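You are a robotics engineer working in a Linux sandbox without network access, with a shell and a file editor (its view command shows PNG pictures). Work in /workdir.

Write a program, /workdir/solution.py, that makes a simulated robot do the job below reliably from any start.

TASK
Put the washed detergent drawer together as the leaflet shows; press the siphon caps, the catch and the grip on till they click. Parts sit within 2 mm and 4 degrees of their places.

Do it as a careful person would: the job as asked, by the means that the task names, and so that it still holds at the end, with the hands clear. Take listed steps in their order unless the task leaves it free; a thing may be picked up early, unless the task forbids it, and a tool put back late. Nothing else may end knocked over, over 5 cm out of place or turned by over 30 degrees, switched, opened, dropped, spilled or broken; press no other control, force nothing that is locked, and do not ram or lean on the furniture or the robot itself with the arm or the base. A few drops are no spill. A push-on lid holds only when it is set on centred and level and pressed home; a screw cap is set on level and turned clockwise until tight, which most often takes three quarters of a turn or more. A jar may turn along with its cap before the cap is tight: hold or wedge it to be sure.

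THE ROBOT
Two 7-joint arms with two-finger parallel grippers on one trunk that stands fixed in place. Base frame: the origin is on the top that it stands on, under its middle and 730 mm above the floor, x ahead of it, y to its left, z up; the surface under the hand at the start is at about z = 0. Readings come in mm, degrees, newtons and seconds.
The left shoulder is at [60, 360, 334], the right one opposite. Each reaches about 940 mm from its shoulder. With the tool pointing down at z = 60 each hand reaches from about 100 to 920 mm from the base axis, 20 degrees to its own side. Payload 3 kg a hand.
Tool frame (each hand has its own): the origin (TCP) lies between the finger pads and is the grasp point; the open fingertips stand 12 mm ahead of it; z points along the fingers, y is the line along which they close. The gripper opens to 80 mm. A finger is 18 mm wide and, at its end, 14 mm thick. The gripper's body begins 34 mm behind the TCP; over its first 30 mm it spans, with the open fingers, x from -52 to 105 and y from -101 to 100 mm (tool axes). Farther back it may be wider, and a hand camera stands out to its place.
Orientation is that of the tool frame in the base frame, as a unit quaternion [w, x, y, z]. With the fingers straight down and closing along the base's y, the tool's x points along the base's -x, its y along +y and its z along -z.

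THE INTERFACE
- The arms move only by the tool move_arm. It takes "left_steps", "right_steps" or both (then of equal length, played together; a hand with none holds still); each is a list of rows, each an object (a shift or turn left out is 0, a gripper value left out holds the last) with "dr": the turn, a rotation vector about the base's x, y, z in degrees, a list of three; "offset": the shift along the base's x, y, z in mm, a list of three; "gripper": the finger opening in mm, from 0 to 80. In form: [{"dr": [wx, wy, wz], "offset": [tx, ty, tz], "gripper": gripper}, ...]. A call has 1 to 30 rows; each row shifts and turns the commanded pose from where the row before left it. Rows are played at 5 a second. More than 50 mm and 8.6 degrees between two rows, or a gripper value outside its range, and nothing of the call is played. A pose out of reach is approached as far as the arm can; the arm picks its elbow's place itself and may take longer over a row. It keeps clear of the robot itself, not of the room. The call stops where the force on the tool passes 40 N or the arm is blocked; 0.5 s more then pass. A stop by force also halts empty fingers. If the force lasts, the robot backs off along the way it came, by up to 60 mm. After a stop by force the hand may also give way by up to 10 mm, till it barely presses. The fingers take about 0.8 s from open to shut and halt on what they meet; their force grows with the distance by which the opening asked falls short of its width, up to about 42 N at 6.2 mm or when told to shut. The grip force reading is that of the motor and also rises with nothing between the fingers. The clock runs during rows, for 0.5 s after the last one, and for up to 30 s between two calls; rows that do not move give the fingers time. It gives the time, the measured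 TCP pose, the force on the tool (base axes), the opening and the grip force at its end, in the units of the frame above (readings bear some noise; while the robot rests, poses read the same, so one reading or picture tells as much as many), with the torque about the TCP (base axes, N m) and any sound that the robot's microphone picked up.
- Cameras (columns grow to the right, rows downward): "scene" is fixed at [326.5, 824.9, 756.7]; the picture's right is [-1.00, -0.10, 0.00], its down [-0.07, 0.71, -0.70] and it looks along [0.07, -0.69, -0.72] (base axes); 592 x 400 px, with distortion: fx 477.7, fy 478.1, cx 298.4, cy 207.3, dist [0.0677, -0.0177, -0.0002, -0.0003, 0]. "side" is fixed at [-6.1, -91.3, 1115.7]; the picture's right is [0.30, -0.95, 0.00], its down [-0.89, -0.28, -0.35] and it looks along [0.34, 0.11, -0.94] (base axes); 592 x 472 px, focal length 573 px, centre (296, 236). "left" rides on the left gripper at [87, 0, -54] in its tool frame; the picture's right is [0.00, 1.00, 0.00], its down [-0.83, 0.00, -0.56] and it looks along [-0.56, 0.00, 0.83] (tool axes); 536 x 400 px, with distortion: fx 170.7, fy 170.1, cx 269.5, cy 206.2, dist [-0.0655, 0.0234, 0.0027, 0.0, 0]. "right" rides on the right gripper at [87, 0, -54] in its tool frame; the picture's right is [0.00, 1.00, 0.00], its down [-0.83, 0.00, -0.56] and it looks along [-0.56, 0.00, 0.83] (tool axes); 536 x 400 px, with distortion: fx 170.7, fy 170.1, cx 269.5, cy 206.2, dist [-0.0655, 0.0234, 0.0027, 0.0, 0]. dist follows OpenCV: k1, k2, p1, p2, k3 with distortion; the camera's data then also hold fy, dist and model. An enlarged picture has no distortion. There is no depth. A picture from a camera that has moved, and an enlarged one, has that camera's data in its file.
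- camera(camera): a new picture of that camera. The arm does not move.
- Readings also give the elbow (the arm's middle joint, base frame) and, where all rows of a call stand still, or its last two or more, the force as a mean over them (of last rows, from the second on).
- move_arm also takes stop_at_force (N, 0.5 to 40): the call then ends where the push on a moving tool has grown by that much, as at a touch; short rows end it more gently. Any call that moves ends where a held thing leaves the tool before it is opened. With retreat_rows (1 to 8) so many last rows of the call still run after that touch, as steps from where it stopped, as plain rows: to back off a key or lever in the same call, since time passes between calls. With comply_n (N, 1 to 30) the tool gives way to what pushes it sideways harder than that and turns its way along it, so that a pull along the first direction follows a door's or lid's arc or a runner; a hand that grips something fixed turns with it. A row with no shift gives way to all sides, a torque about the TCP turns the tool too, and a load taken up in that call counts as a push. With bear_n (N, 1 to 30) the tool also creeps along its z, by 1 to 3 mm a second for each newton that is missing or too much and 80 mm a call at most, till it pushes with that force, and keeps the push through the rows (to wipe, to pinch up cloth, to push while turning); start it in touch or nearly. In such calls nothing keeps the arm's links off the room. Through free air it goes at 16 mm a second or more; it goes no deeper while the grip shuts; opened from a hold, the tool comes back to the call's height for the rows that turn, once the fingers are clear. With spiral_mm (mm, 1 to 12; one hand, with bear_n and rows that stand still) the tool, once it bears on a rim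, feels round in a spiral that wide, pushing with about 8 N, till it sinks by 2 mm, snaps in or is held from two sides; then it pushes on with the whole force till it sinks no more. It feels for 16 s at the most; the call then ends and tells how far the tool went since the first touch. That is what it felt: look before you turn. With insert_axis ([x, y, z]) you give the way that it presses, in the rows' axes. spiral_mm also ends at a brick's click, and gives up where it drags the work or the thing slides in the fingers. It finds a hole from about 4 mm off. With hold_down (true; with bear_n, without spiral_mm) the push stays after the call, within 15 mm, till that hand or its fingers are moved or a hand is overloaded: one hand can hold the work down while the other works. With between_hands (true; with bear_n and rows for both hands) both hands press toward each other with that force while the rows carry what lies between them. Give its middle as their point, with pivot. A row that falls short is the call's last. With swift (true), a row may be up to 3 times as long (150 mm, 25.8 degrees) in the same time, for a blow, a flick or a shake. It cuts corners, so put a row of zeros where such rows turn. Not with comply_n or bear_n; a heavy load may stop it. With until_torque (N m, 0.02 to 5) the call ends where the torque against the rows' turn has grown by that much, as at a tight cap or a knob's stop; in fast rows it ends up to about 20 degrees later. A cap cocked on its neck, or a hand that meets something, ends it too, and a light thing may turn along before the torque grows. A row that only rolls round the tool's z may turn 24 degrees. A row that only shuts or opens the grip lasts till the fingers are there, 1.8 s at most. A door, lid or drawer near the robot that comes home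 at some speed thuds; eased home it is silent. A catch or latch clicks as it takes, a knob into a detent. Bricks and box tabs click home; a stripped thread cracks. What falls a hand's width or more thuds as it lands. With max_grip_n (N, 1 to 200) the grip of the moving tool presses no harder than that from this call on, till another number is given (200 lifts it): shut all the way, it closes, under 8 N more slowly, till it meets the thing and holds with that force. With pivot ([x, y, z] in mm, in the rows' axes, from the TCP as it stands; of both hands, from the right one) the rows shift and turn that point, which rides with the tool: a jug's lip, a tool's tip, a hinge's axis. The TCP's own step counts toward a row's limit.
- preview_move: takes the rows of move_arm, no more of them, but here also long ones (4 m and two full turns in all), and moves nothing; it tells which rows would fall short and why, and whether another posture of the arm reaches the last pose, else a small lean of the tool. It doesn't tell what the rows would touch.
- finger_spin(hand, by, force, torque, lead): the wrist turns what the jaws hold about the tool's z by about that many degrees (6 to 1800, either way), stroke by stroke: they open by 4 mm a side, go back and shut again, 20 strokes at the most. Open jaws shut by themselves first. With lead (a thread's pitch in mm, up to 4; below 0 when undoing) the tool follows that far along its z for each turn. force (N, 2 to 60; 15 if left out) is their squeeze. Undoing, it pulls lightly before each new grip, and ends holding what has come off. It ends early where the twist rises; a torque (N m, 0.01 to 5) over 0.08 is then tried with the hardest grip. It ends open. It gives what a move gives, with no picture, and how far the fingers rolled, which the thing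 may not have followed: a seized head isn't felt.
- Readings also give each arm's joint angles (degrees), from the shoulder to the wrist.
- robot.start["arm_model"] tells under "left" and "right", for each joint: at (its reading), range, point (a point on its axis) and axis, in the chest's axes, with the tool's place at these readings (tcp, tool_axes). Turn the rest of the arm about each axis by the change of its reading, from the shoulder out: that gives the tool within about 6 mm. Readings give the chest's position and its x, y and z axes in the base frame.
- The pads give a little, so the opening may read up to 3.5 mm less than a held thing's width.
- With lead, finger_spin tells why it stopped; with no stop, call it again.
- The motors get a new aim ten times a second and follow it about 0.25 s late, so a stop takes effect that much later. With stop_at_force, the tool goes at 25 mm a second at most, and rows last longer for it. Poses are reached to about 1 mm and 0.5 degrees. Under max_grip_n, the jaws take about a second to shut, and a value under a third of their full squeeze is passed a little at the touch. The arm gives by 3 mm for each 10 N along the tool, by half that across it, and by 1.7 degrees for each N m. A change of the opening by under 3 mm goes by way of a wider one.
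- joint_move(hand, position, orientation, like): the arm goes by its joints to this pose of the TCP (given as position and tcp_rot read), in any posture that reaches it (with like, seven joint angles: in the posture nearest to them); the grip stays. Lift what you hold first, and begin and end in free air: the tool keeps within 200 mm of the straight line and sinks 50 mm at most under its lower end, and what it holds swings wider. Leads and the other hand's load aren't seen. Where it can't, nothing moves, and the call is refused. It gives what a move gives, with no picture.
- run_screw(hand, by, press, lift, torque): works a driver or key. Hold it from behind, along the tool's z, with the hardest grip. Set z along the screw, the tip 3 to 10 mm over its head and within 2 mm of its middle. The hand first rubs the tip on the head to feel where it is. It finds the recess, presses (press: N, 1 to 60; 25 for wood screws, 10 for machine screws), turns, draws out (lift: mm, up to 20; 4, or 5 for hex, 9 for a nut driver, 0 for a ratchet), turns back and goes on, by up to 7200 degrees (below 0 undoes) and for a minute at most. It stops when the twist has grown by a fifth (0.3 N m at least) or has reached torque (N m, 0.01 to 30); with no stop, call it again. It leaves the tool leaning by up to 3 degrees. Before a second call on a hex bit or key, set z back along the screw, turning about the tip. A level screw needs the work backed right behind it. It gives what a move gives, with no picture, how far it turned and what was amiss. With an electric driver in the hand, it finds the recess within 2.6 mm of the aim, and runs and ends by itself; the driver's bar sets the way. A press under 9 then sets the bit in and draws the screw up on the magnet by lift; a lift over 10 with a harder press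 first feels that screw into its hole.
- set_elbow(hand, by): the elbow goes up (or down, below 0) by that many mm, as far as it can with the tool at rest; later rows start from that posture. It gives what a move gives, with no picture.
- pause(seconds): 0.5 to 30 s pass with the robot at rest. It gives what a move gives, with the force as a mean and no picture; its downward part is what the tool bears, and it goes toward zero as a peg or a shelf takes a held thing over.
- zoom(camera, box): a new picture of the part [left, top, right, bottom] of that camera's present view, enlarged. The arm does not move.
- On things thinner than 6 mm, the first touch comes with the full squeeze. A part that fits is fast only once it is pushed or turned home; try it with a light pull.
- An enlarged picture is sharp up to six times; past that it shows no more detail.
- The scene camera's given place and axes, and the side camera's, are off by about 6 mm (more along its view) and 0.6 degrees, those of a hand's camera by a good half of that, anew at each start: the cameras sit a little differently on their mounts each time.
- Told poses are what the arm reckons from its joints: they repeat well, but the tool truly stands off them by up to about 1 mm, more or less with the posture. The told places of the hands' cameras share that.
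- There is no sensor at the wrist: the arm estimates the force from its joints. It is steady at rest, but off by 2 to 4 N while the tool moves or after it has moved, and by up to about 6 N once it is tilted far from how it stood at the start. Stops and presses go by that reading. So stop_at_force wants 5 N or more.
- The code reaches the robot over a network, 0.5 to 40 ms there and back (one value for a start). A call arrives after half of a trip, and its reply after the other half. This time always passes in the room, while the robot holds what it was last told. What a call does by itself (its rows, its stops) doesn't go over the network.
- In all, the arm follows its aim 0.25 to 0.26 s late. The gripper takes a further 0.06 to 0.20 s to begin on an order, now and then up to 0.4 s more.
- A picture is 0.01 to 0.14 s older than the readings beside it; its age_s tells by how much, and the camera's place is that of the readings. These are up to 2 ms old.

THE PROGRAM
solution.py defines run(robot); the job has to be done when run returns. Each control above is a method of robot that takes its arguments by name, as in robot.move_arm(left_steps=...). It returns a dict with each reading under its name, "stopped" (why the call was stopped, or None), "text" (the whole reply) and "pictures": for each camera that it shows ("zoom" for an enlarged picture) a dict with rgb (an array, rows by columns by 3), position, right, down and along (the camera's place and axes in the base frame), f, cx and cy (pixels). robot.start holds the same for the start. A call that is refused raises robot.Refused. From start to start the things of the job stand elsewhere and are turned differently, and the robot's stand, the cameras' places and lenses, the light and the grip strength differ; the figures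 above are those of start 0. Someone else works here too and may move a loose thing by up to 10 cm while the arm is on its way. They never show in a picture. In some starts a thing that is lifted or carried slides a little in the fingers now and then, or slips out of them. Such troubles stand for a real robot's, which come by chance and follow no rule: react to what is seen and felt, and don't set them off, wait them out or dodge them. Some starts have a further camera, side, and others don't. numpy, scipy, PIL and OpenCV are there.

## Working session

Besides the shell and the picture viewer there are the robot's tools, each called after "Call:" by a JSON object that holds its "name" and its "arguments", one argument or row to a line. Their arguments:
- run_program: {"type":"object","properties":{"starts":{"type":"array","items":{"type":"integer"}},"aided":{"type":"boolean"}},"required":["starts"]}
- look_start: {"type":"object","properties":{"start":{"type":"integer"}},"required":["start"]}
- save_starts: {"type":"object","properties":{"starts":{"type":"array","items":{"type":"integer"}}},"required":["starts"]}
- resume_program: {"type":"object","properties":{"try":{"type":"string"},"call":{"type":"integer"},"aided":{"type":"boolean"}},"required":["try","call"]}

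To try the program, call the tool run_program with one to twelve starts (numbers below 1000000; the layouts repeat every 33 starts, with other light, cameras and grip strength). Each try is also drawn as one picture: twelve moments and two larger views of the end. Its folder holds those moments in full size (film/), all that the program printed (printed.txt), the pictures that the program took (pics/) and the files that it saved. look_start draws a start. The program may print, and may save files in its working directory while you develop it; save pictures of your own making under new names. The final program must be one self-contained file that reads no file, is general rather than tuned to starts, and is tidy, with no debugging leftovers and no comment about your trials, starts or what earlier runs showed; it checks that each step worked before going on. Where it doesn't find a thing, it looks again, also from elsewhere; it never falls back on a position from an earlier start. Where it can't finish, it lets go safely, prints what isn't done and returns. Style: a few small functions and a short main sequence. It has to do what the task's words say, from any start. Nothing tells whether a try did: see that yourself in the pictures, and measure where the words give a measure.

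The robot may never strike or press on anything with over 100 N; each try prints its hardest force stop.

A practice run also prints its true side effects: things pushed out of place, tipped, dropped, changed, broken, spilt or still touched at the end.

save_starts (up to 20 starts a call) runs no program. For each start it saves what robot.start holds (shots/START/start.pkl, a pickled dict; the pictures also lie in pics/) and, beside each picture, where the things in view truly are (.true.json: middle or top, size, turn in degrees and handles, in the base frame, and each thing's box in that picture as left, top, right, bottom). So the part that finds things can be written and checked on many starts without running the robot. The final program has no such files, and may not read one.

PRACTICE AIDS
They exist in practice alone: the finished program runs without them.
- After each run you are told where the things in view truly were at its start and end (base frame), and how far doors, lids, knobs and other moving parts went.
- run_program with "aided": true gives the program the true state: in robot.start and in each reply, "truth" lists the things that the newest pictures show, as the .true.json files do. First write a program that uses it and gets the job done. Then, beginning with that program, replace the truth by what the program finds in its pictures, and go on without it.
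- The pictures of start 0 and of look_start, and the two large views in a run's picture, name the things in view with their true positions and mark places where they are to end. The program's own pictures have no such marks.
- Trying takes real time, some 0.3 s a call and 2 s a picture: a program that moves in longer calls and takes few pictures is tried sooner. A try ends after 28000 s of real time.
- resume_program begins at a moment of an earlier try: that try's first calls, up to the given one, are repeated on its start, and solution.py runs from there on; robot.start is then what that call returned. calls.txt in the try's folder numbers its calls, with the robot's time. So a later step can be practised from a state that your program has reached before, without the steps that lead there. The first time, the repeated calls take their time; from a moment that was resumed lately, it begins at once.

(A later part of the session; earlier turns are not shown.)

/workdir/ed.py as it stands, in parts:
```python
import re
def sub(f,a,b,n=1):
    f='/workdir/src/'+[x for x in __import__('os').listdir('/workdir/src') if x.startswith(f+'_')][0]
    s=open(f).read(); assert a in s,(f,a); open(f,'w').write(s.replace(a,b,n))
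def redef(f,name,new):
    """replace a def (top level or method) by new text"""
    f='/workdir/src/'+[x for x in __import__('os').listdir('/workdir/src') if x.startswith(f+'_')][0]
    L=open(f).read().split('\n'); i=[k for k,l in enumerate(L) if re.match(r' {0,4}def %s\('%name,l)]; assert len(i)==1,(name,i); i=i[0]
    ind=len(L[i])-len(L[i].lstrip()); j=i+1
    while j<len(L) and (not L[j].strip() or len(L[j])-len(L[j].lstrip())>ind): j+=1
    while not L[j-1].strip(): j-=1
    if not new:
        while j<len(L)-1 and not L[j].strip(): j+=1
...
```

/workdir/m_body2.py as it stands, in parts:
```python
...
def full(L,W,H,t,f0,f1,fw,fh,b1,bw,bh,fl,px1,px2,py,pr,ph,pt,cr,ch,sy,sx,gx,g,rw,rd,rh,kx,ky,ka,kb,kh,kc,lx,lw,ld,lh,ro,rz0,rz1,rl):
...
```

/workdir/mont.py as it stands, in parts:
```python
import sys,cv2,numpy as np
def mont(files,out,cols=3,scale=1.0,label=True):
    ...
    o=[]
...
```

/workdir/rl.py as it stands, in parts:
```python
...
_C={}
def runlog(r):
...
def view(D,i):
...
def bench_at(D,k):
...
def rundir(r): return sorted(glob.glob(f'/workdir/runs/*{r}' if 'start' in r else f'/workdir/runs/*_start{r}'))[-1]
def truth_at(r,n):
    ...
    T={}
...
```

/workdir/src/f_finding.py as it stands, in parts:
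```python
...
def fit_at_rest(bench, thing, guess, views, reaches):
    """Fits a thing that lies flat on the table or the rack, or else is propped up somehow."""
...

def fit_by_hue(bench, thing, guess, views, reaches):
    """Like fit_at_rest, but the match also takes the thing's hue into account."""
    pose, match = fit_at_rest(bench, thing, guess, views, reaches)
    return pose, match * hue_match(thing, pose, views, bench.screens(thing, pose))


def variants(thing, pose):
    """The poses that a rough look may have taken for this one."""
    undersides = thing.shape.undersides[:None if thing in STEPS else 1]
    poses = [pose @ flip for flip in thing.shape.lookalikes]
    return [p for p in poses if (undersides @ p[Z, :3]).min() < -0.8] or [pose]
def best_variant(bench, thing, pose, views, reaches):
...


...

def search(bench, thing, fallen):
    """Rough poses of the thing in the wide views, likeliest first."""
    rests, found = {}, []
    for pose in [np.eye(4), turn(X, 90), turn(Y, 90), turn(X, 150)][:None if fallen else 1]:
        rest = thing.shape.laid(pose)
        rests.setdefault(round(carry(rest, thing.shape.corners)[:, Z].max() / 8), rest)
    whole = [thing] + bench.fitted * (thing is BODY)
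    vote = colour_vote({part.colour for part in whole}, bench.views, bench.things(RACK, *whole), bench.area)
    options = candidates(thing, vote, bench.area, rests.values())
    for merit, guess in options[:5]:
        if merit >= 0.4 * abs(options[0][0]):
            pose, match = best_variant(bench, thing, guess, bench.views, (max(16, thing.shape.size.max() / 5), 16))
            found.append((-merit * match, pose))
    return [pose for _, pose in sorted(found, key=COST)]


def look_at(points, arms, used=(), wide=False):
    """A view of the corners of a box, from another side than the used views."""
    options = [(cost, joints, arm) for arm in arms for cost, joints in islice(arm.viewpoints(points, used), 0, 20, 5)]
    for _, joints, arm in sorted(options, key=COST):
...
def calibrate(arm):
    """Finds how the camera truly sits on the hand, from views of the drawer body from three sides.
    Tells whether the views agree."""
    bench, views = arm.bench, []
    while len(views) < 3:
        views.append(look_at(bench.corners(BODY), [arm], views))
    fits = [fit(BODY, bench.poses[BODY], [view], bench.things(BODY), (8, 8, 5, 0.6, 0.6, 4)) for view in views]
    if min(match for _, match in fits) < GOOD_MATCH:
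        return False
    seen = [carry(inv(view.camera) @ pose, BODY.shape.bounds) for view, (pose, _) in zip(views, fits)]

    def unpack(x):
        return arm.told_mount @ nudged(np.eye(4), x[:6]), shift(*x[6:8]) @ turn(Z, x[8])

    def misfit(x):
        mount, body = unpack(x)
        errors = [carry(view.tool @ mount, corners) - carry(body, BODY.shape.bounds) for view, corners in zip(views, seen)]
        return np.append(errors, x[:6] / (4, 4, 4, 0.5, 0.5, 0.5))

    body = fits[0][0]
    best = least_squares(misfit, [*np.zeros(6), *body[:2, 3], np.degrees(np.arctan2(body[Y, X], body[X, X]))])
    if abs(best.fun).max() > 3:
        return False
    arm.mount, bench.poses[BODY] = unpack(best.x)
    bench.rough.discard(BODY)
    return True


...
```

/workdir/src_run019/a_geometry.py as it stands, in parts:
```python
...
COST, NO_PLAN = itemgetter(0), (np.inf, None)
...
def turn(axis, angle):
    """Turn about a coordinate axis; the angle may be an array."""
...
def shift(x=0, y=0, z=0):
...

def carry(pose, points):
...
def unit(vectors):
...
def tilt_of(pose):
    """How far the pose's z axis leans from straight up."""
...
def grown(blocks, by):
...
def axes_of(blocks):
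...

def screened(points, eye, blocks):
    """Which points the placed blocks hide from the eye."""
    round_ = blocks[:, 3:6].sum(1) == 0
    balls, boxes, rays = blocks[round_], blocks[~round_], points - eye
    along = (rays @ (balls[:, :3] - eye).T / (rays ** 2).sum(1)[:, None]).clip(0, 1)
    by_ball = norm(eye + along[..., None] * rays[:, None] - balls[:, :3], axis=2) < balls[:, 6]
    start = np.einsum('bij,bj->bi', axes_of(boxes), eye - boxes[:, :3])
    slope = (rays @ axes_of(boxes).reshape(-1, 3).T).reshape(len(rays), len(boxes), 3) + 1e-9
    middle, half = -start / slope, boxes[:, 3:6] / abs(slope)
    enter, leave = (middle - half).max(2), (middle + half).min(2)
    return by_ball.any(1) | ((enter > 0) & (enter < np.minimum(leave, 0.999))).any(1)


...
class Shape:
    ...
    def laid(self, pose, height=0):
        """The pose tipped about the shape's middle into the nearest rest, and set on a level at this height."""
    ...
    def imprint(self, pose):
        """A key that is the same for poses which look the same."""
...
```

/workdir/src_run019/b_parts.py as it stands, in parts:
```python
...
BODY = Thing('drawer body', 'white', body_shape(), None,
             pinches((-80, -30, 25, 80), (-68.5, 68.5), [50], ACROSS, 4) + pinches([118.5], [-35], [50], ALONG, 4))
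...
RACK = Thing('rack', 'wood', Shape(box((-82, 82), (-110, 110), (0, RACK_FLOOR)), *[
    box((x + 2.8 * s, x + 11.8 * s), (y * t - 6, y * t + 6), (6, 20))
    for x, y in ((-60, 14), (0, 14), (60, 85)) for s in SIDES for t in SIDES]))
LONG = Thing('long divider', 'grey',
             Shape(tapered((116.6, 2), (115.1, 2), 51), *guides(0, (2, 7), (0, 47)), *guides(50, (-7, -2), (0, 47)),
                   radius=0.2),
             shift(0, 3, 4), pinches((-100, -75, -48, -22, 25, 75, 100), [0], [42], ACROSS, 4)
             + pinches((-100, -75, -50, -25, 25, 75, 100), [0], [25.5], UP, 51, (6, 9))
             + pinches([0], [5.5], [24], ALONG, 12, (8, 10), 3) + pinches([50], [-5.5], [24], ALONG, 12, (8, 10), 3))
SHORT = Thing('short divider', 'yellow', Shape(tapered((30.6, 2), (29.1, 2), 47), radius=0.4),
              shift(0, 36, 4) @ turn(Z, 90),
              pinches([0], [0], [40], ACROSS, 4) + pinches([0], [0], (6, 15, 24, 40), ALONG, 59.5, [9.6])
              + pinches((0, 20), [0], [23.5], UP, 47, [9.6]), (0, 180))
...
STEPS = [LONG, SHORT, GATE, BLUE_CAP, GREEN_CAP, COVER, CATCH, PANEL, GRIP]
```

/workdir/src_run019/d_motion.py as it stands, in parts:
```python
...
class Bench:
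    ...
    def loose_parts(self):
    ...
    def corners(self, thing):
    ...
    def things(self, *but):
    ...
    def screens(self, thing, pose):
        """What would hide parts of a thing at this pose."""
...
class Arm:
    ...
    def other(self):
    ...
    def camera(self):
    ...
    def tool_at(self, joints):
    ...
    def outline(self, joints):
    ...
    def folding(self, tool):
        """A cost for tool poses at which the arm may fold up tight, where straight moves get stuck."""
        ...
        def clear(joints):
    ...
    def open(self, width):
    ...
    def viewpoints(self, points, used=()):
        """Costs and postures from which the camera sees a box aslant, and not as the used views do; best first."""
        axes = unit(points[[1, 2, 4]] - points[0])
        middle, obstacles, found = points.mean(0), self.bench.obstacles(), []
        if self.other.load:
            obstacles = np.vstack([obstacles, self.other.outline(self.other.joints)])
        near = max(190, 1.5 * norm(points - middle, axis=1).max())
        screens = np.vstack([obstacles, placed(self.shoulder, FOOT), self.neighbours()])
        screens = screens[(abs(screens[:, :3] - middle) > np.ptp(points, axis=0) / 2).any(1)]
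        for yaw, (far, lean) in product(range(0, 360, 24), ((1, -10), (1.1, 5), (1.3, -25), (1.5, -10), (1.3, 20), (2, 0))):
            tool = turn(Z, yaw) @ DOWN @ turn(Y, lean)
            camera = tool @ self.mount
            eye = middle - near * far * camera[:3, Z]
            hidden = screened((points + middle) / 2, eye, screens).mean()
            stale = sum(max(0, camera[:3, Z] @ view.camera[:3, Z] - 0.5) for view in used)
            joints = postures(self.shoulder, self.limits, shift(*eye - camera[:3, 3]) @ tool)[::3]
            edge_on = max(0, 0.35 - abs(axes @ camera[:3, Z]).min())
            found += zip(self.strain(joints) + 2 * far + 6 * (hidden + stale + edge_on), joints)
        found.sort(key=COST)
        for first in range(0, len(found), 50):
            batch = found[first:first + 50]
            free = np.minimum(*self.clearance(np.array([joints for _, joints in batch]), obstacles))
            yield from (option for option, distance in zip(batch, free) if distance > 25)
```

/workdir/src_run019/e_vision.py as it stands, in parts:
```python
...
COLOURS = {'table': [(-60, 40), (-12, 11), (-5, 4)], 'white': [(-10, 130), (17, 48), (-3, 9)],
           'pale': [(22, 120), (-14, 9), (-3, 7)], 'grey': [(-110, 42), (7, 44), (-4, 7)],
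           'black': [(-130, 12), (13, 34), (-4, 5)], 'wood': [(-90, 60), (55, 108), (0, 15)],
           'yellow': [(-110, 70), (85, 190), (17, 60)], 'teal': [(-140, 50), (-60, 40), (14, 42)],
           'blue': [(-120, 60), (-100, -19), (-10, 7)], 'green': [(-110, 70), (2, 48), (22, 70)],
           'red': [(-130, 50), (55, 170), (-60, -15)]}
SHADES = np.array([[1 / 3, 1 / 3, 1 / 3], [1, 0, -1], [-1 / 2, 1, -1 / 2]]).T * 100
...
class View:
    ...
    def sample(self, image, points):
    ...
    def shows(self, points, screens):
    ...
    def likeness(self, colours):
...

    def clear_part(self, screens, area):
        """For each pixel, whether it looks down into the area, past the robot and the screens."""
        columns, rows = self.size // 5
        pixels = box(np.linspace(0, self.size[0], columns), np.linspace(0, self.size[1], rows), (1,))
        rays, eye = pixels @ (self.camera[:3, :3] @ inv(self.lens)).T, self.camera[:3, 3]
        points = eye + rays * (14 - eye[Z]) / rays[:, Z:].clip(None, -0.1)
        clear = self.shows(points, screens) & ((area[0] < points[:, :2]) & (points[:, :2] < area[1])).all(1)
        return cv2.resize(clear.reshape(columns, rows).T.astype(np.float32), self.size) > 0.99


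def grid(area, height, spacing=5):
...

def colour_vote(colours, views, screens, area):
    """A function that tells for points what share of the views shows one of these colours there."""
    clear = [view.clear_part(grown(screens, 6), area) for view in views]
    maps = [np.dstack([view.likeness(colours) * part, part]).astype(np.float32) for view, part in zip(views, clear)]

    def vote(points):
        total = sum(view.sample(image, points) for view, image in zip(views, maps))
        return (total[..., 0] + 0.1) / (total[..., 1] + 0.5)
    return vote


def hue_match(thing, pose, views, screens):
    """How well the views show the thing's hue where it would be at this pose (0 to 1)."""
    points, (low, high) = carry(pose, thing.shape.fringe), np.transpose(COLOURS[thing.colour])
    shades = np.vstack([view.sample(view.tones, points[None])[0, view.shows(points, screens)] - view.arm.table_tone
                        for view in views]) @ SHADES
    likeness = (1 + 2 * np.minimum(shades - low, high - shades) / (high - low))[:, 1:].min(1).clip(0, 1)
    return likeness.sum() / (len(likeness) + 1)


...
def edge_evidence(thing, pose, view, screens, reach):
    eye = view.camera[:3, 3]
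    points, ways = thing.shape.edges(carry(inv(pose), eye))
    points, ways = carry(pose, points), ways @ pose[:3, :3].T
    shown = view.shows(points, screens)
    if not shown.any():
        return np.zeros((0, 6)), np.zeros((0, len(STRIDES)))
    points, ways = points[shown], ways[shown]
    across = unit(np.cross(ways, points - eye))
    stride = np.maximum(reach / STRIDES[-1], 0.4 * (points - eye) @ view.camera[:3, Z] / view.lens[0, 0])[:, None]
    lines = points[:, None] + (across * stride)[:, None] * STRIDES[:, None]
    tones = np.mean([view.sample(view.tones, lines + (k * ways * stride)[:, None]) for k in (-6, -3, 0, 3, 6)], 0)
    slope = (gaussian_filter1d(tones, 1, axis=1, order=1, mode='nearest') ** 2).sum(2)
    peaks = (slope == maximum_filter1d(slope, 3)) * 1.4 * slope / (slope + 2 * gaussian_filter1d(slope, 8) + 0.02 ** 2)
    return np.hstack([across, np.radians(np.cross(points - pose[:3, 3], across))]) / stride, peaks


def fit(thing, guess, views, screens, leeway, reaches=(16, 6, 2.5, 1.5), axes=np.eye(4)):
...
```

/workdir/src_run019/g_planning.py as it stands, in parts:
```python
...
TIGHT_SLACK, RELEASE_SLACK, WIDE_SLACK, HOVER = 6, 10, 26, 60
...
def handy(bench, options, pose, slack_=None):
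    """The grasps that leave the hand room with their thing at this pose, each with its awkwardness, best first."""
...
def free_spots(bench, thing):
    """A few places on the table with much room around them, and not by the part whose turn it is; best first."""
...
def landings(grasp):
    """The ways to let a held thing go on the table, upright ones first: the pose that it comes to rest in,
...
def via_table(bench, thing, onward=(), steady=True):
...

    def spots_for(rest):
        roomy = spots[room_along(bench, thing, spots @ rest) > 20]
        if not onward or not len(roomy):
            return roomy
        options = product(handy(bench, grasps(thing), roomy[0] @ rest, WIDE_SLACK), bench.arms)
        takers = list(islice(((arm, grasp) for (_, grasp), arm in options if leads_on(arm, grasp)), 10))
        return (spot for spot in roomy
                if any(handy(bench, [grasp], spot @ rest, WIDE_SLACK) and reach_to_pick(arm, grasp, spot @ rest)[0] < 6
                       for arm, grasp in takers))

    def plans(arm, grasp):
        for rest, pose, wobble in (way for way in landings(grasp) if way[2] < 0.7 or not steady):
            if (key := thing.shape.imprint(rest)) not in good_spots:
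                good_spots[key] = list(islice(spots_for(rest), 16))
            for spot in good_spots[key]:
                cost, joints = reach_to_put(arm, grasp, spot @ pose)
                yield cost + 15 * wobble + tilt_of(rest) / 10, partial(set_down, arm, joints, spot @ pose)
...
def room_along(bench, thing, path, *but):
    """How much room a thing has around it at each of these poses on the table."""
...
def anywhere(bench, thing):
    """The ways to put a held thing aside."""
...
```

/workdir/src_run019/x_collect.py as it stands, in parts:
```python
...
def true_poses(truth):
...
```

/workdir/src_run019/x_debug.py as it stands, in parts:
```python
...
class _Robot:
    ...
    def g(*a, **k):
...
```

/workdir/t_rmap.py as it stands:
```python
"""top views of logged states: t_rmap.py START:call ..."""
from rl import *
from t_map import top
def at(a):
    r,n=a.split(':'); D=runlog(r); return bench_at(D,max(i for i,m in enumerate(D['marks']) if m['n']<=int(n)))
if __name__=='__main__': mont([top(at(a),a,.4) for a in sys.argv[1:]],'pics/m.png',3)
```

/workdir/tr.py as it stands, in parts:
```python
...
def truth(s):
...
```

View /workdir/pics/m.png

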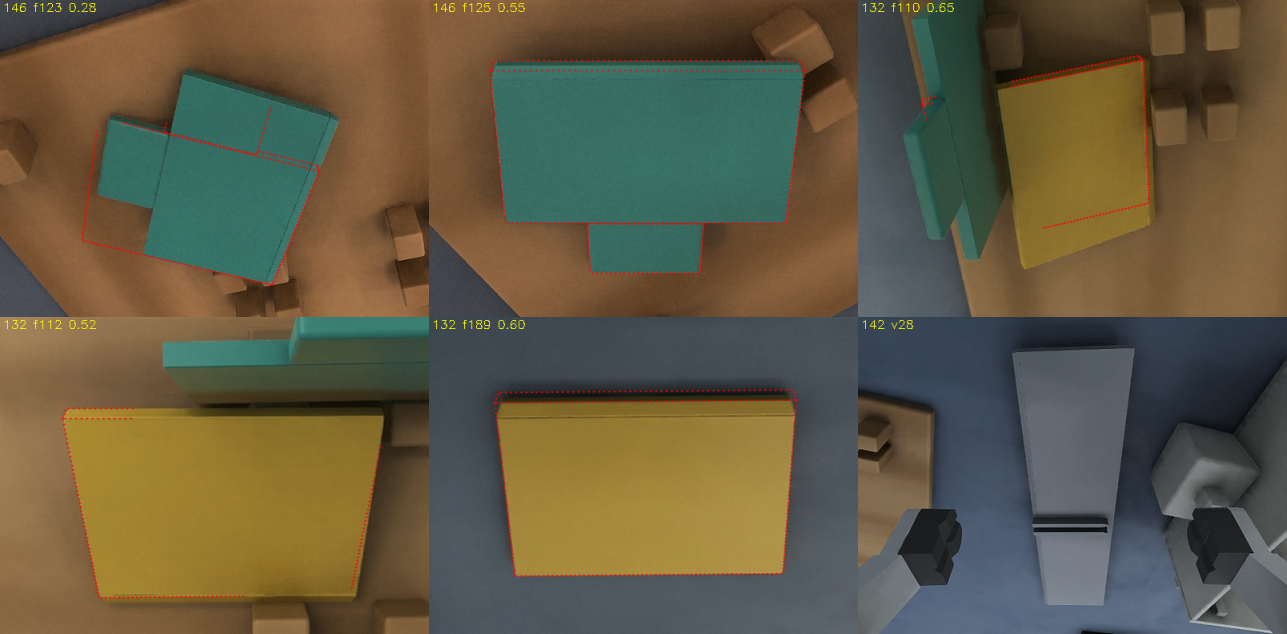

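```bash
cd /workdir && cat > e15.py <<'E'
"""rectified faces of plates"""
from rl import *
ims=[]
for r,k in (('132',189),('146',125),('142',None)):
    D=runlog(r)
    f=D['fits'][k] if k else max([f for f in D['fits'] if f['view']==28],key=lambda f:f['match']); v=view(D,f['view']); th=BY[f['thing']]; pose=f['pose']
    if r=='132': pose=th.shape.laid(pose)
    side=np.sign(carry(inv(pose),v.camera[:3,3])[1]); x0=-40 if k else 50
    xs,zs=np.meshgrid(np.arange(x0,x0+80,1/6),np.arange(66,-6,-1/6)); P=carry(pose,np.dstack([xs,xs*0+2*side,zs]))
    im=v.sample(v.rgb,P)[:,:,::-1].copy(); im=(im*1.4).clip(0,255).astype(np.uint8)
    for x in np.arange(x0,x0+80,10): im[::4,int((x-x0)*6)]=255
    for z in range(0,66,10): im[int((66-z)*6),::4]=255
    ims.append(im)
mont(ims,'pics/m.png',3)
E
python3 e15.py
```

```text
(no output)
```

View /workdir/pics/m.png

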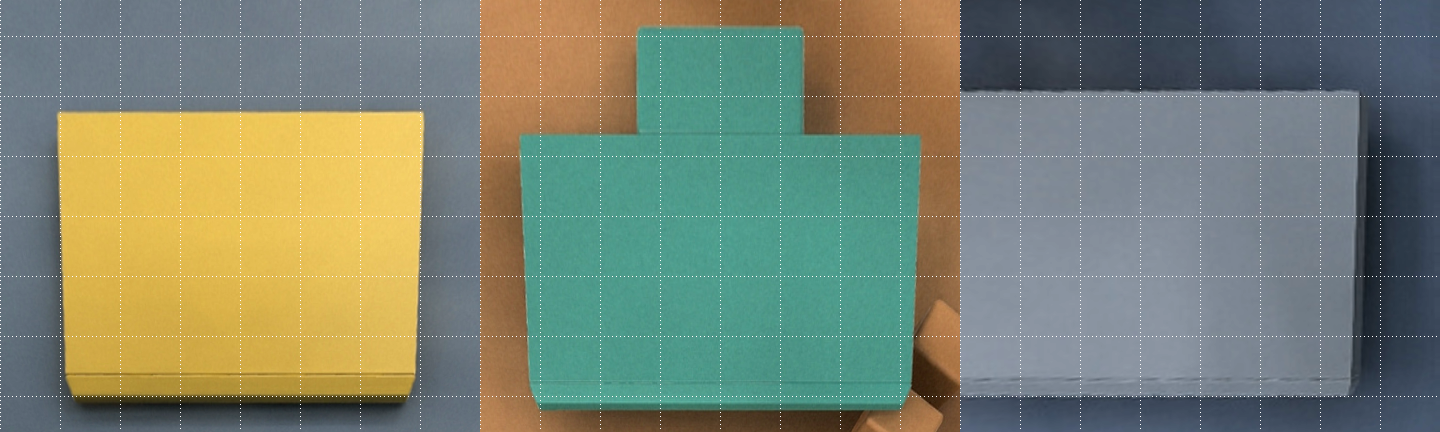

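```bash
cd /workdir
python3 - <<'E'
from ed import *
sub('f','x[:6] / (4, 4, 4, 0.5, 0.5, 0.5))','x[:6] / (4, 4, 7, 0.5, 0.5, 0.5))')
sub('f','abs(best.fun).max() > 3','abs(best.fun[:-6]).max() > 3')
E
cat > e16.py <<'E'
from t_rmap import *
import ds
b=at('161:285'); a=b.arms[1]; g=a.load; print(g.pose,g.width,g.tries)
for rest,pose,w in landings(g): print(tilt_of(rest),tilt_of(pose),w)
print([p(a,g) for p in anywhere(b,SHORT)])
sp=free_spots(b,SHORT); print(sp)
for rest,pose,w in landings(g):
    P=shift(*sp[0])@pose; print(handy(b,[g],P,RELEASE_SLACK),a.folding(P@inv(g.pose)))
E
python3 e16.py
```

```text
[[-1.    0.01 -0.01  2.47]
 [ 0.01  1.   -0.    1.58]
 [ 0.01 -0.   -1.   49.94]
 [ 0.    0.    0.    1.  ]] 4 3
0.0 0.3329599211244522 0.8055129410435642
[(inf, None), (inf, None), (inf, None)]
[array([590., 290.,   0.]), array([590., 415.,   0.]), array([ 465., -610.,    0.]), array([465.,  15.,   0.]), array([ 590., -610.,    0.]), array([515., 215.,   0.]), array([490., 440.,   0.]), array([615., 190.,   0.])]
[(np.float64(1.0), Grasp(thing=Thing(name='short divider', colour='yellow', shape=<ds.Shape object at 0x7fb004fcce90>, seat=array([[ 0., -1.,  0.,  0.],
       [ 1.,  0.,  0., 36.],
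       [ 0.,  0.,  1.,  4.],
       [ 0.,  0.,  0.,  1.]]), pinches=[(array([ 0.,  0., 40.]), array([0., 1., 0.]), 4, 0, 0), (array([ 0.,  0., 40.]), array([0., 1., 0.]), 4, 7, 0), (array([0., 0., 6.]), array([1., 0., 0.]), 59.5, 9.6, 0), (array([ 0.,  0., 15.]), array([1., 0., 0.]), 59.5, 9.6, 0), (array([ 0.,  0., 24.]), array([1., 0., 0.]), 59.5, 9.6, 0), (array([ 0.,  0., 40.]), array([1., 0., 0.]), 59.5, 9.6, 0), (array([ 0. ,  0. , 23.5]), array([0., 0., 1.]), 47, 9.6, 0), (array([20. ,  0. , 23.5]), array([0., 0., 1.]), 47, 9.6, 0)], alike=(0, 180), clicks=False), pose=array([[-1.  ,  0.01, -0.01,  2.47],
       [ 0.01,  1.  , -0.  ,  1.58],
       [ 0.01, -0.  , -1.  , 49.94],
       [ 0.  ,  0.  ,  0.  ,  1.  ]]), width=4, unsteadiness=np.float64(1.0), slack=16, tries=3))] 0.0
```

```bash
cd /workdir && python3 - <<'E'
from ed import *
sub('d','''        axes = unit(points[[1, 2, 4]] - points[0])
''','''        sides = points[[1, 2, 4]] - points[0]
''')
sub('d','''            edge_on = max(0, 0.35 - abs(axes @ camera[:3, Z]).min())
''','''            facing = abs(unit(sides) @ camera[:3, Z])
            edge_on = max(0, 0.35 - facing.min()) + 1.5 * max(0, 0.7 - facing @ unit(1 / norm(sides, axis=1)))
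''')
sub('g','''    def spots_for(rest):
        roomy = spots[room_along(bench, thing, spots @ rest) > 20]
''','''    def spots_for(giver, rest):
        near = norm((spots - giver.shoulder)[:, :2, 3], axis=1) < 700
        roomy = spots[near & (room_along(bench, thing, spots @ rest) > 20)]
''')
sub('g','''            if (key := thing.shape.imprint(rest)) not in good_spots:
                good_spots[key] = list(islice(spots_for(rest), 16))''','''            if (key := (arm, thing.shape.imprint(rest))) not in good_spots:
                good_spots[key] = list(islice(spots_for(arm, rest), 16))''')
E
cat > e17.py <<'E'
"""side views for aim: how broadside were they, and what would be chosen now"""
from t_rmap import *
import rl
for f in sorted(glob.glob('runs/0[12][09]_start*/log.pkl')):
    r=f.split('/')[1]
    if r<'019': continue
    D=runlog(r); line=r
    for i,m in enumerate(D['marks']):
        if m['label'].startswith('aim') and any(a[1] and BY[a[1][0]].plate and a[1][5]==1 for a in m['arms']) and len(line)<130:
            b=bench_at(D,i); a=b.arms['right' in m['label']]; th=a.held
            k=[j for j,v in enumerate(D['views']) if v['n']>m['n']][0]; own,old=view(D,k),view(D,k+1); n=b.poses[th][:3,Y]
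            c,j=next(a.other.viewpoints(b.corners(th),[own]),(0,a.REST)); cam=a.other.tool_at(j)@a.other.mount
            P=carry(b.poses[th],th.shape.fringe); S=np.vstack([a.outline(a.joints),b.things(th)])
            line+=' | %s %.2f h%.1f>%.2f h%.1f'%(th.name[:2],abs(old.camera[:3,Z]@n),screened(P,old.camera[:3,3],S).mean(),abs(cam[:3,Z]@n),screened(P,cam[:3,3],S).mean())
    print(line,flush=True); rl._C.clear()
E
python3 e17.py
```

```text
019_start103 | lo 0.46 h0.3>0.46 h0.3 | sh 0.53 h0.5>0.53 h0.5 | li 0.37 h0.3>0.65 h0.2
019_start115 | lo 0.36 h0.2>0.36 h0.2 | sh 0.35 h0.7>0.49 h0.6 | li 0.34 h0.5>0.48 h0.6
019_start116
019_start121 | lo 0.36 h0.1>0.36 h0.1 | sh 0.37 h0.7>0.37 h0.7 | li 0.38 h0.5>0.38 h0.5
019_start126 | lo 0.52 h0.1>0.52 h0.1 | sh 0.24 h0.3>0.24 h0.3 | li 0.23 h0.3>0.51 h0.7
019_start127 | lo 0.34 h0.1>0.65 h0.1 | sh 0.44 h0.3>0.44 h0.3 | li 0.43 h0.3>0.44 h0.3
019_start130 | lo 0.72 h0.1>0.72 h0.1 | sh 0.47 h0.6>0.47 h0.6 | li 0.22 h0.3>0.22 h0.3
019_start99 | lo 0.27 h0.2>0.43 h0.1 | sh 0.41 h0.4>0.41 h0.4 | li 0.53 h0.6>0.54 h0.6
020_start116 | lo 0.46 h0.5>0.47 h0.5 | lo 0.50 h0.5>0.50 h0.5 | lo 0.13 h0.2>0.54 h0.1 | sh 0.13 h0.2>0.47 h0.6 | li 0.39 h0.3>0.39 h0.3
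020_start132 | lo 0.42 h0.1>0.42 h0.1 | sh 0.33 h0.6>0.49 h0.6 | li 0.54 h0.6>0.54 h0.6
020_start133 | lo 0.42 h0.3>0.42 h0.3 | sh 0.37 h0.6>0.46 h0.5 | li 0.43 h0.4>0.43 h0.4
020_start135 | lo 0.44 h0.3>0.44 h0.3 | sh 0.33 h0.6>0.48 h0.6 | li 0.55 h1.0>0.56 h1.0
020_start137 | lo 0.57 h0.1>0.57 h0.1 | sh 0.35 h0.3>0.35 h0.3 | li 0.51 h0.4>0.51 h0.4
020_start138 | lo 0.50 h0.1>0.50 h0.1 | sh 0.44 h0.3>0.44 h0.3 | sh 0.44 h0.3>0.44 h0.3 | sh 0.44 h0.3>0.44 h0.3 | li 0.00 h0.0>0.56 h0.3
020_start142 | lo 0.25 h0.2>0.45 h0.1 | lo 0.46 h0.1>0.47 h0.1 | lo 0.46 h0.8>0.45 h0.8 | lo 0.46 h0.8>0.45 h0.8 | sh 0.20 h0.3>0.48 h0.5
020_start146 | lo 0.50 h0.7>0.50 h0.7 | sh 0.40 h0.3>0.39 h0.3 | li 0.40 h0.3>0.39 h0.3
020_start147 | lo 0.34 h0.1>0.34 h0.1 | sh 0.56 h0.3>0.56 h0.3 | li 0.77 h0.1>0.78 h0.1
020_start152 | lo 0.51 h0.7>0.51 h0.7 | sh 0.41 h0.5>0.41 h0.5 | li 0.18 h0.2>0.18 h0.2
020_start156
020_start161 | lo 0.55 h0.4>0.54 h0.4 | sh 0.20 h0.3>0.48 h0.5 | li 0.16 h0.2>0.49 h0.7
```

```bash
cd /workdir && cat > e18.py <<'E'
import glob,re,collections,sys
S=collections.defaultdict(list)
for f in sorted(glob.glob('runs/0*_start*/log.txt')):
    r=f.split('/')[1]
    if r<sys.argv[1] or r in ('020_start116','020_start138','020_start142','020_start161'): continue
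    for l in open(f):
        if '> assemble' in l: th=l.split('> assemble ')[1].strip()
        if '> press_home' in l: n=0
        if 'feel_around' in l: n+=1
        if '< press_home' in l: S[th].append((r,n))
        if 'FAILED press_home' in l: S[th].append((r,'F'))
for th,v in S.items(): print(th,len(v),[(r[1:3]+':'+r[9:],n) for r,n in v if n])
E
python3 e18.py 018
```

```text
long divider 25 []
short divider 25 []
liquid gate 26 [('18:115', 'F'), ('18:115', 'F'), ('18:123', 1)]
blue siphon cap 24 []
green siphon cap 23 []
filling cover 25 [('18:115', 1), ('18:121', 1), ('18:123', 1), ('18:128', 1), ('18:131', 1), ('18:99', 1), ('18:99', 1), ('19:103', 1), ('19:121', 1), ('19:126', 1), ('19:130', 'F'), ('19:99', 1), ('20:132', 1), ('20:135', 1), ('20:146', 1), ('20:147', 1), ('20:152', 1)]
release catch 23 []
front panel 22 [('18:108', 1), ('18:123', 1), ('19:103', 1), ('19:115', 1), ('19:127', 1), ('19:130', 1), ('19:99', 1), ('20:132', 2), ('20:146', 1), ('20:152', 1)]
pull grip 22 [('18:108', 1), ('18:128', 1), ('19:115', 1), ('19:127', 1), ('19:99', 1), ('20:152', 1)]
```

```bash
cd /workdir && cat > e19.py <<'E'
from t_rmap import *
import ds
ims=[]
for a in ('138:95','142:215','116:49'):
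    r,n=a.split(':'); D=runlog(r); b=bench_at(D,[i for i,m in enumerate(D['marks']) if m['label']=='search long divider' and m['n']<=int(n)][-1])
    for v in b.views[1:2]:
        ims.append(v.rgb[:,:,::-1])
        for rng in ((7,44),(9,29)):
            COLOURS['grey'][1]=rng; ims.append(np.dstack([(v.likeness(['grey'])*255).astype(np.uint8)]*3))
mont(ims,'pics/m.png',3,.85)
E
python3 e19.py
```

```text
(no output)
```

View /workdir/pics/m.png

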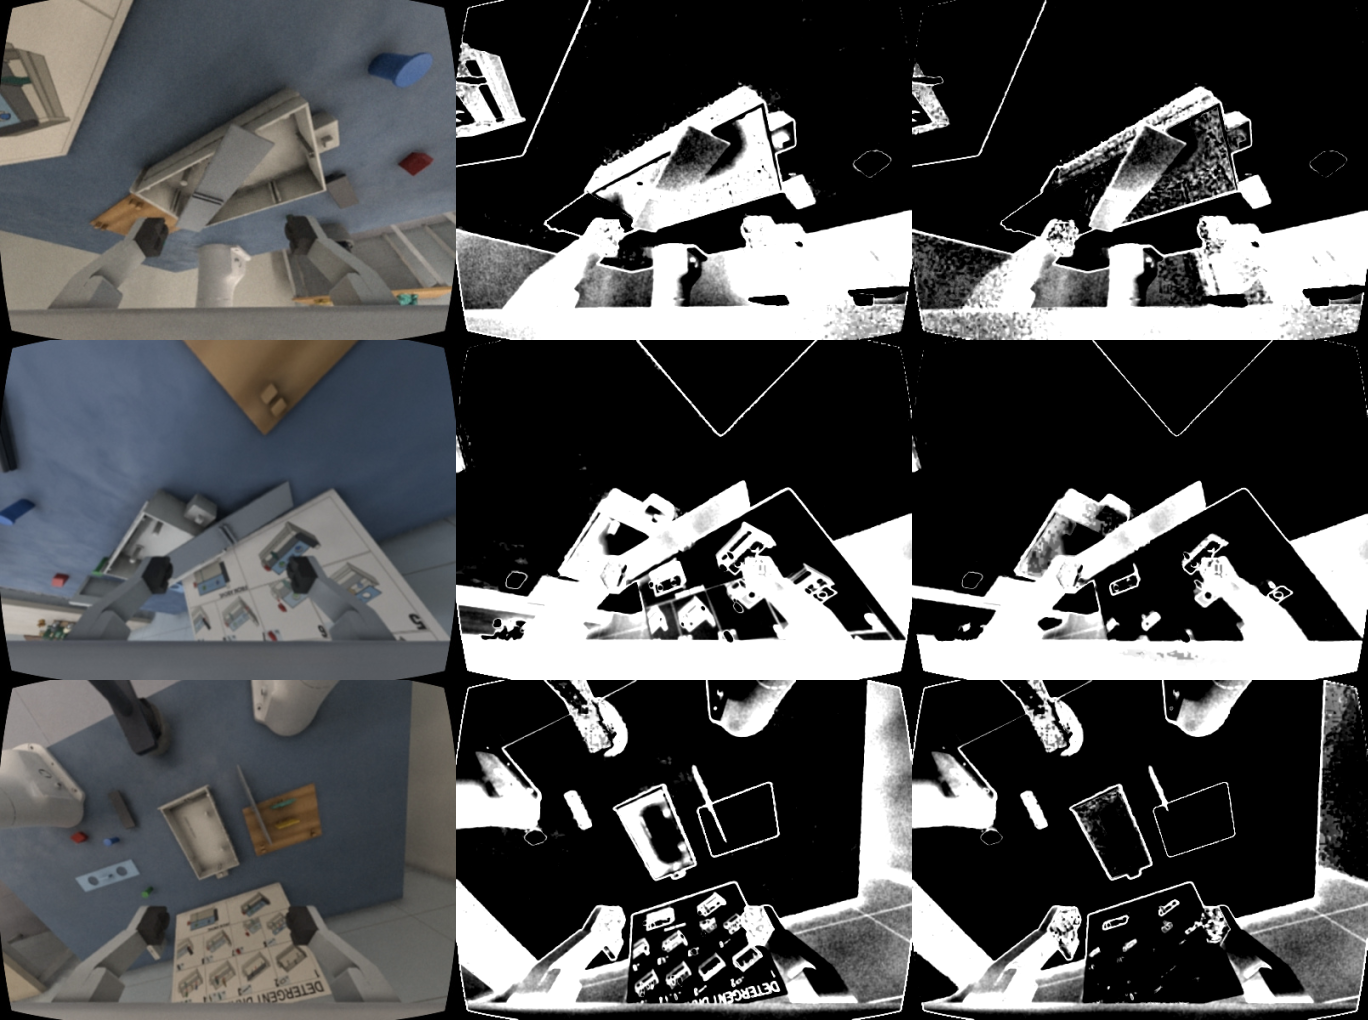

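```bash
cd /workdir && python3 - <<'E'
from ed import *
sub('e',"'grey': [(-110, 42), (7, 44), (-4, 7)]","'grey': [(-110, 65), (8, 29), (-4, 7)]")
sub('a','''def screened(points''','''def sunk(points, blocks):
    """Which points lie inside the placed blocks."""
    local = np.einsum('bij,pbj->pbi', axes_of(blocks), points[:, None] - blocks[:, :3])
    return (abs(local) < blocks[:, 3:6] - 0.5).all(2).any(1)


def screened(points''')
sub('e','''    def clear_part(self, screens, area):
        """For each pixel, whether it looks down into the area, past the robot and the screens."""''','''    def hue_likeness(self, tones, colour):
        """How well samples of this view, wide or enlarged, have a colour's hue (0 to 1)."""
        shades, (low, high) = (tones - self.arm.table_tone) @ SHADES, np.transpose(COLOURS[colour])
        return (1 + 2 * np.minimum(shades - low, high - shades) / (high - low))[..., 1:].min(-1).clip(0, 1)

    def clear_part(self, screens, area, height):
        """For each pixel, whether it looks down to this height in the area, past the robot and the screens."""''')
sub('e','(14 - eye[Z])','(height - eye[Z])')
sub('e','def colour_vote(colours, views, screens, area):','def colour_vote(colours, views, screens, area, height=14):')
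sub('e','grown(screens, 6), area) for','grown(screens, 6), area, height) for')
redef('e','hue_match','''
def hue_match(thing, pose, views, screens):
    """How well the views show the thing's hue where it would be at this pose (0 to 1)."""
    points = carry(pose, thing.shape.fringe)
    shown = np.hstack([view.hue_likeness(view.sample(view.tones, points[None])[0, view.shows(points, screens)],
                                         thing.colour) for view in views])
    return shown.sum() / max(len(shown), 0.4 * len(points) * len(views))
''')
redef('e','candidates','''
def candidates(thing, vote, area, rest, propped):
    """A few distinct poses at which the thing would fill a patch of its colour, each with its merit.
    It lies as in the given rest, or else is propped up from that."""
    random, shape = np.random.default_rng(0), thing.shape
    middle, size = carry(rest, shape.middle), shape.size.max()
    freedom = np.array([size / 2, size / 2, size / 3 * propped, 150 * propped, 150 * propped, 200])
    places = np.vstack([grid(area, middle[Z] + lift) for lift in ((0, 25, 50) if propped else (0,))])
    odds = vote(places).ravel().astype(float) ** 5
    spots = np.hstack([random.choice(places.reshape(-1, 3), 3000, p=odds / odds.sum()),
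                       random.normal(0, (0.1, 0.1, 2), (3000, 3)) * freedom[3:]])
    for keep, scatter in ((100, 0.2), (50, 0.12), (25, 0.08), (12, 0.05), (8, 0.03), (6, 0.02), (6, 0.01), (3, 0)):
        poses = turn(Z, spots[:, 5]) @ turn(Y, spots[:, 4]) @ turn(X, spots[:, 3])
        poses[:, :3, 3] = spots[:, :3]
        poses = poses @ shift(*-middle) @ rest
        filled, spilt = ((vote(probes @ poses[:, :3, :3].swapaxes(1, 2) + poses[:, None, :3, 3]) ** 2).mean(1)
                         for probes in shape.probes)
        best = []
        for i in np.argsort(spilt - filled):
            if len(best) < keep and (norm(spots[best, :3] - spots[i, :3], axis=1) > 3 * size / (keep + 5)).all():
                best.append(i)
        jitter = random.normal(0, scatter, (800 * (1 + propped) // len(best), len(best), 6)) * freedom
        jitter[0] = 0
        spots = (spots[best] + jitter).reshape(-1, 6)
    return zip((filled - spilt)[best], poses[best])
''')
sub('e','''+ 0.02 ** 2)
''','''+ 0.02 ** 2)
    if reach > 15:      # so wide a search also meets the edges of other things
        peaks *= maximum_filter1d(view.hue_likeness(tones, thing.colour), 5) ** 2
''')
redef('f','fit_by_hue','''
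def fit_by_hue(bench, thing, guess, views, reaches):
    """Like fit_at_rest, but the match falls if the hue is wrong or a part would stick inside something else."""
    pose, match = fit_at_rest(bench, thing, guess, views, reaches)
    if thing in STEPS:
        points = carry(pose, thing.shape.fringe)
        inside = sunk(points, bench.things(thing, RACK, *bench.loose_parts())) & (points[:, Z] > 8)
        match *= max(0, 1 - 5 * inside.mean())
    return pose, match * hue_match(thing, pose, views, bench.screens(thing, pose))
''')
redef('f','search','''
def search(bench, thing, fallen):
    """Rough poses of the thing in the wide views, likeliest first."""
    rests, whole, found = {}, [thing] + bench.fitted * (thing is BODY), []
    for pose in [np.eye(4), turn(X, 90), turn(Y, 90), turn(X, 150)][:None if fallen else 1]:
        rest = thing.shape.laid(pose)
        rests.setdefault(round(carry(rest, thing.shape.corners)[:, Z].max() / 8), rest)
    for propped in {False, fallen}:
        vote = colour_vote({part.colour for part in whole}, bench.views, bench.things(RACK, *whole), bench.area,
                           64 if propped else 14)
        options = sorted((option for rest in rests.values() for option in candidates(thing, vote, bench.area, rest, propped)),
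                         key=COST, reverse=True)
        reaches = (16 if propped else max(16, thing.shape.size.max() / 5), 16)
        for merit, guess in options[:2 if propped else 5]:
            if merit >= 0.4 * abs(options[0][0]):
                pose, match = best_variant(bench, thing, guess, bench.views, reaches)
                found.append((-merit * match, pose))
    return [pose for _, pose in sorted(found, key=COST)]
''')
E
cat > t_search.py <<'E'
"""replays the logged searches: rank of the first candidate near the truth. t_search.py filter [runs...]"""
from rl import *
import rl,tr
def true_middles(r,n,th):
    T=truth_at(r,n); name={'drawer body':'detergent drawer body'}.get(th.name,th.name)
    if not T: 
        P=true_poses(tr.truth(int(r[9:])%33)); return [carry(P[th],th.shape.middle)] if n<60 and th in P else []
    if 'cap' in name:
        import re
        return [np.array(eval(m[2])) for l in open(rundir(r)+'/log.txt') if (m:=re.match(r' *(\d+) +\d+ +truth siphon cap \((.*)\)',l)) and int(m[1])<=n]
    return [T[name][0]] if name in T else []
if __name__=='__main__':
  for r in sys.argv[2:] or [f.split('/')[1] for f in sorted(glob.glob('runs/018_*/log.pkl')+glob.glob('runs/02*/log.pkl'))]:
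    D=runlog(r); line=r; first=set()
    for i,m in enumerate(D['marks']):
        if m['label'].startswith('search'):
            th=BY[m['label'][7:]]; late=len(m['views'])==4
            if th not in STEPS or not(late and sys.argv[1]=='late' or m['n']<60 and sys.argv[1] in th.name): continue
            if r[:3]=='020' and r[9:] in('116','138','142') and m['n']>230: continue
            C=true_middles(r,m['n'],th)
            if not C: continue
            b=bench_at(D,i); b.rough={t for t in b.poses if t not in b.fitted+[BODY,th]+[RACK]*late}; t=time.time(); P=search(b,th,late or th is LONG)
            E=[min(norm(carry(p,th.shape.middle)-c) for c in C) for p in P]
            line+=' | %s@%d %s'%(th.name[:2]+th.name[-3:],m['n'],','.join('%.0f'%e for e in E[:1 if E[0]<8 else 4]))
    print(line,'%.0fs'%(time.time()-t) if '|' in line else '',flush=True); rl._C.clear()
E
(python3 t_search.py late > o2.txt 2>&1 &) ; timeout 560 python3 t_search.py long; cat o2.txt
```

```text
018_start104 | loder@46 2 13s
018_start108 | loder@44 2 16s
018_start114 | loder@45 5 21s
018_start115 | loder@45 720,66,755,721 20s
018_start121 | loder@46 5 23s
018_start123 | loder@52 2 13s
018_start126 | loder@45 1 14s
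018_start127 | loder@43 2 25s
018_start128 | loder@45 2 19s
018_start130 | loder@45 1 16s
018_start131 | loder@45 4 19s
018_start99 | loder@43 5 20s
020_start116 | loder@44 6 27s
020_start132 | loder@44 5 21s
020_start133 | loder@43 65,621,27,742 23s
020_start135 | loder@45 4 23s
020_start137 | loder@44 2 16s
020_start138 | loder@44 2 12s
020_start142 | loder@44 4 23s
020_start146 | loder@43 2 16s
020_start147 | loder@45 7 22s
020_start152 | loder@44 1 19s
020_start156 
020_start161 | loder@43 1 15s
018_start104 
018_start108 
018_start114 
018_start115 
018_start121 
018_start123 
018_start126 
018_start127 
018_start128 
018_start130 
018_start131 
018_start99 
020_start116 
020_start132 | shder@115 2 | blcap@293 1 | grcap@372 1 | retch@534 1 43s
020_start133 | loder@84 0 | blcap@245 1 | blcap@272 1 7s
020_start135 | loder@82 1 | shder@176 1 | liate@293 1 | grcap@389 0 | retch@489 6 | frnel@550 2 20s
020_start137 | shder@135 1 | retch@333 1 | retch@365 2 24s
020_start138 | loder@94 7 12s
020_start142 | loder@83 1 | loder@201 1 12s
```

```bash
cd /workdir && cat > e20.py <<'E'
from t_search import *
ims=[]
for r in ('018_start115','020_start133','020_start135','020_start116','020_start132','020_start147'):
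    D=runlog(r); P=true_poses(tr.truth(int(r[9:])%33)); im=np.full((330,440,3),255,np.uint8)
    for x in range(-120,100,20): im[:,int((x+120)*2)]=200 if x else 0
    for y in range(0,66,10): im[int((65-y)*5),:]=200
    for th,c in ((BODY,(0,0,255)),(LONG,(255,0,0))):
        F=[f for f in D['fits'] if f['thing']==th.name and D['views'][f['view']]['n']<58 and norm(carry(f['pose'],th.shape.middle)-carry(P[th],th.shape.middle))<5]; done=set()
        for f in sorted(F,key=lambda f:-f['match']):
            if f['view'] in done: continue
            done.add(f['view']); v=view(D,f['view']); p=carry(f['pose'],np.vstack([th.shape.probes[0],th.shape.fringe[::12]])); p=p[v.shows(p,f['screens'])]
            for s in (v.sample(v.tones,p[None])[0]-v.arm.table_tone)@SHADES: cv2.circle(im,(int((s[0]+120)*2),int((65-s[1])*5)),1,c,-1)
    cv2.putText(im,r,(3,14),0,.5,(0,0,0),1); ims.append(im)
mont(ims,'pics/m.png',3)
E
python3 e20.py; cat o2.txt | tail -6
```

```text
020_start132 | shder@115 2 | blcap@293 1 | grcap@372 1 | retch@534 1 43s
020_start133 | loder@84 0 | blcap@245 1 | blcap@272 1 7s
020_start135 | loder@82 1 | shder@176 1 | liate@293 1 | grcap@389 0 | retch@489 6 | frnel@550 2 20s
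020_start137 | shder@135 1 | retch@333 1 | retch@365 2 24s
020_start138 | loder@94 7 12s
020_start142 | loder@83 1 | loder@201 1 12s
```

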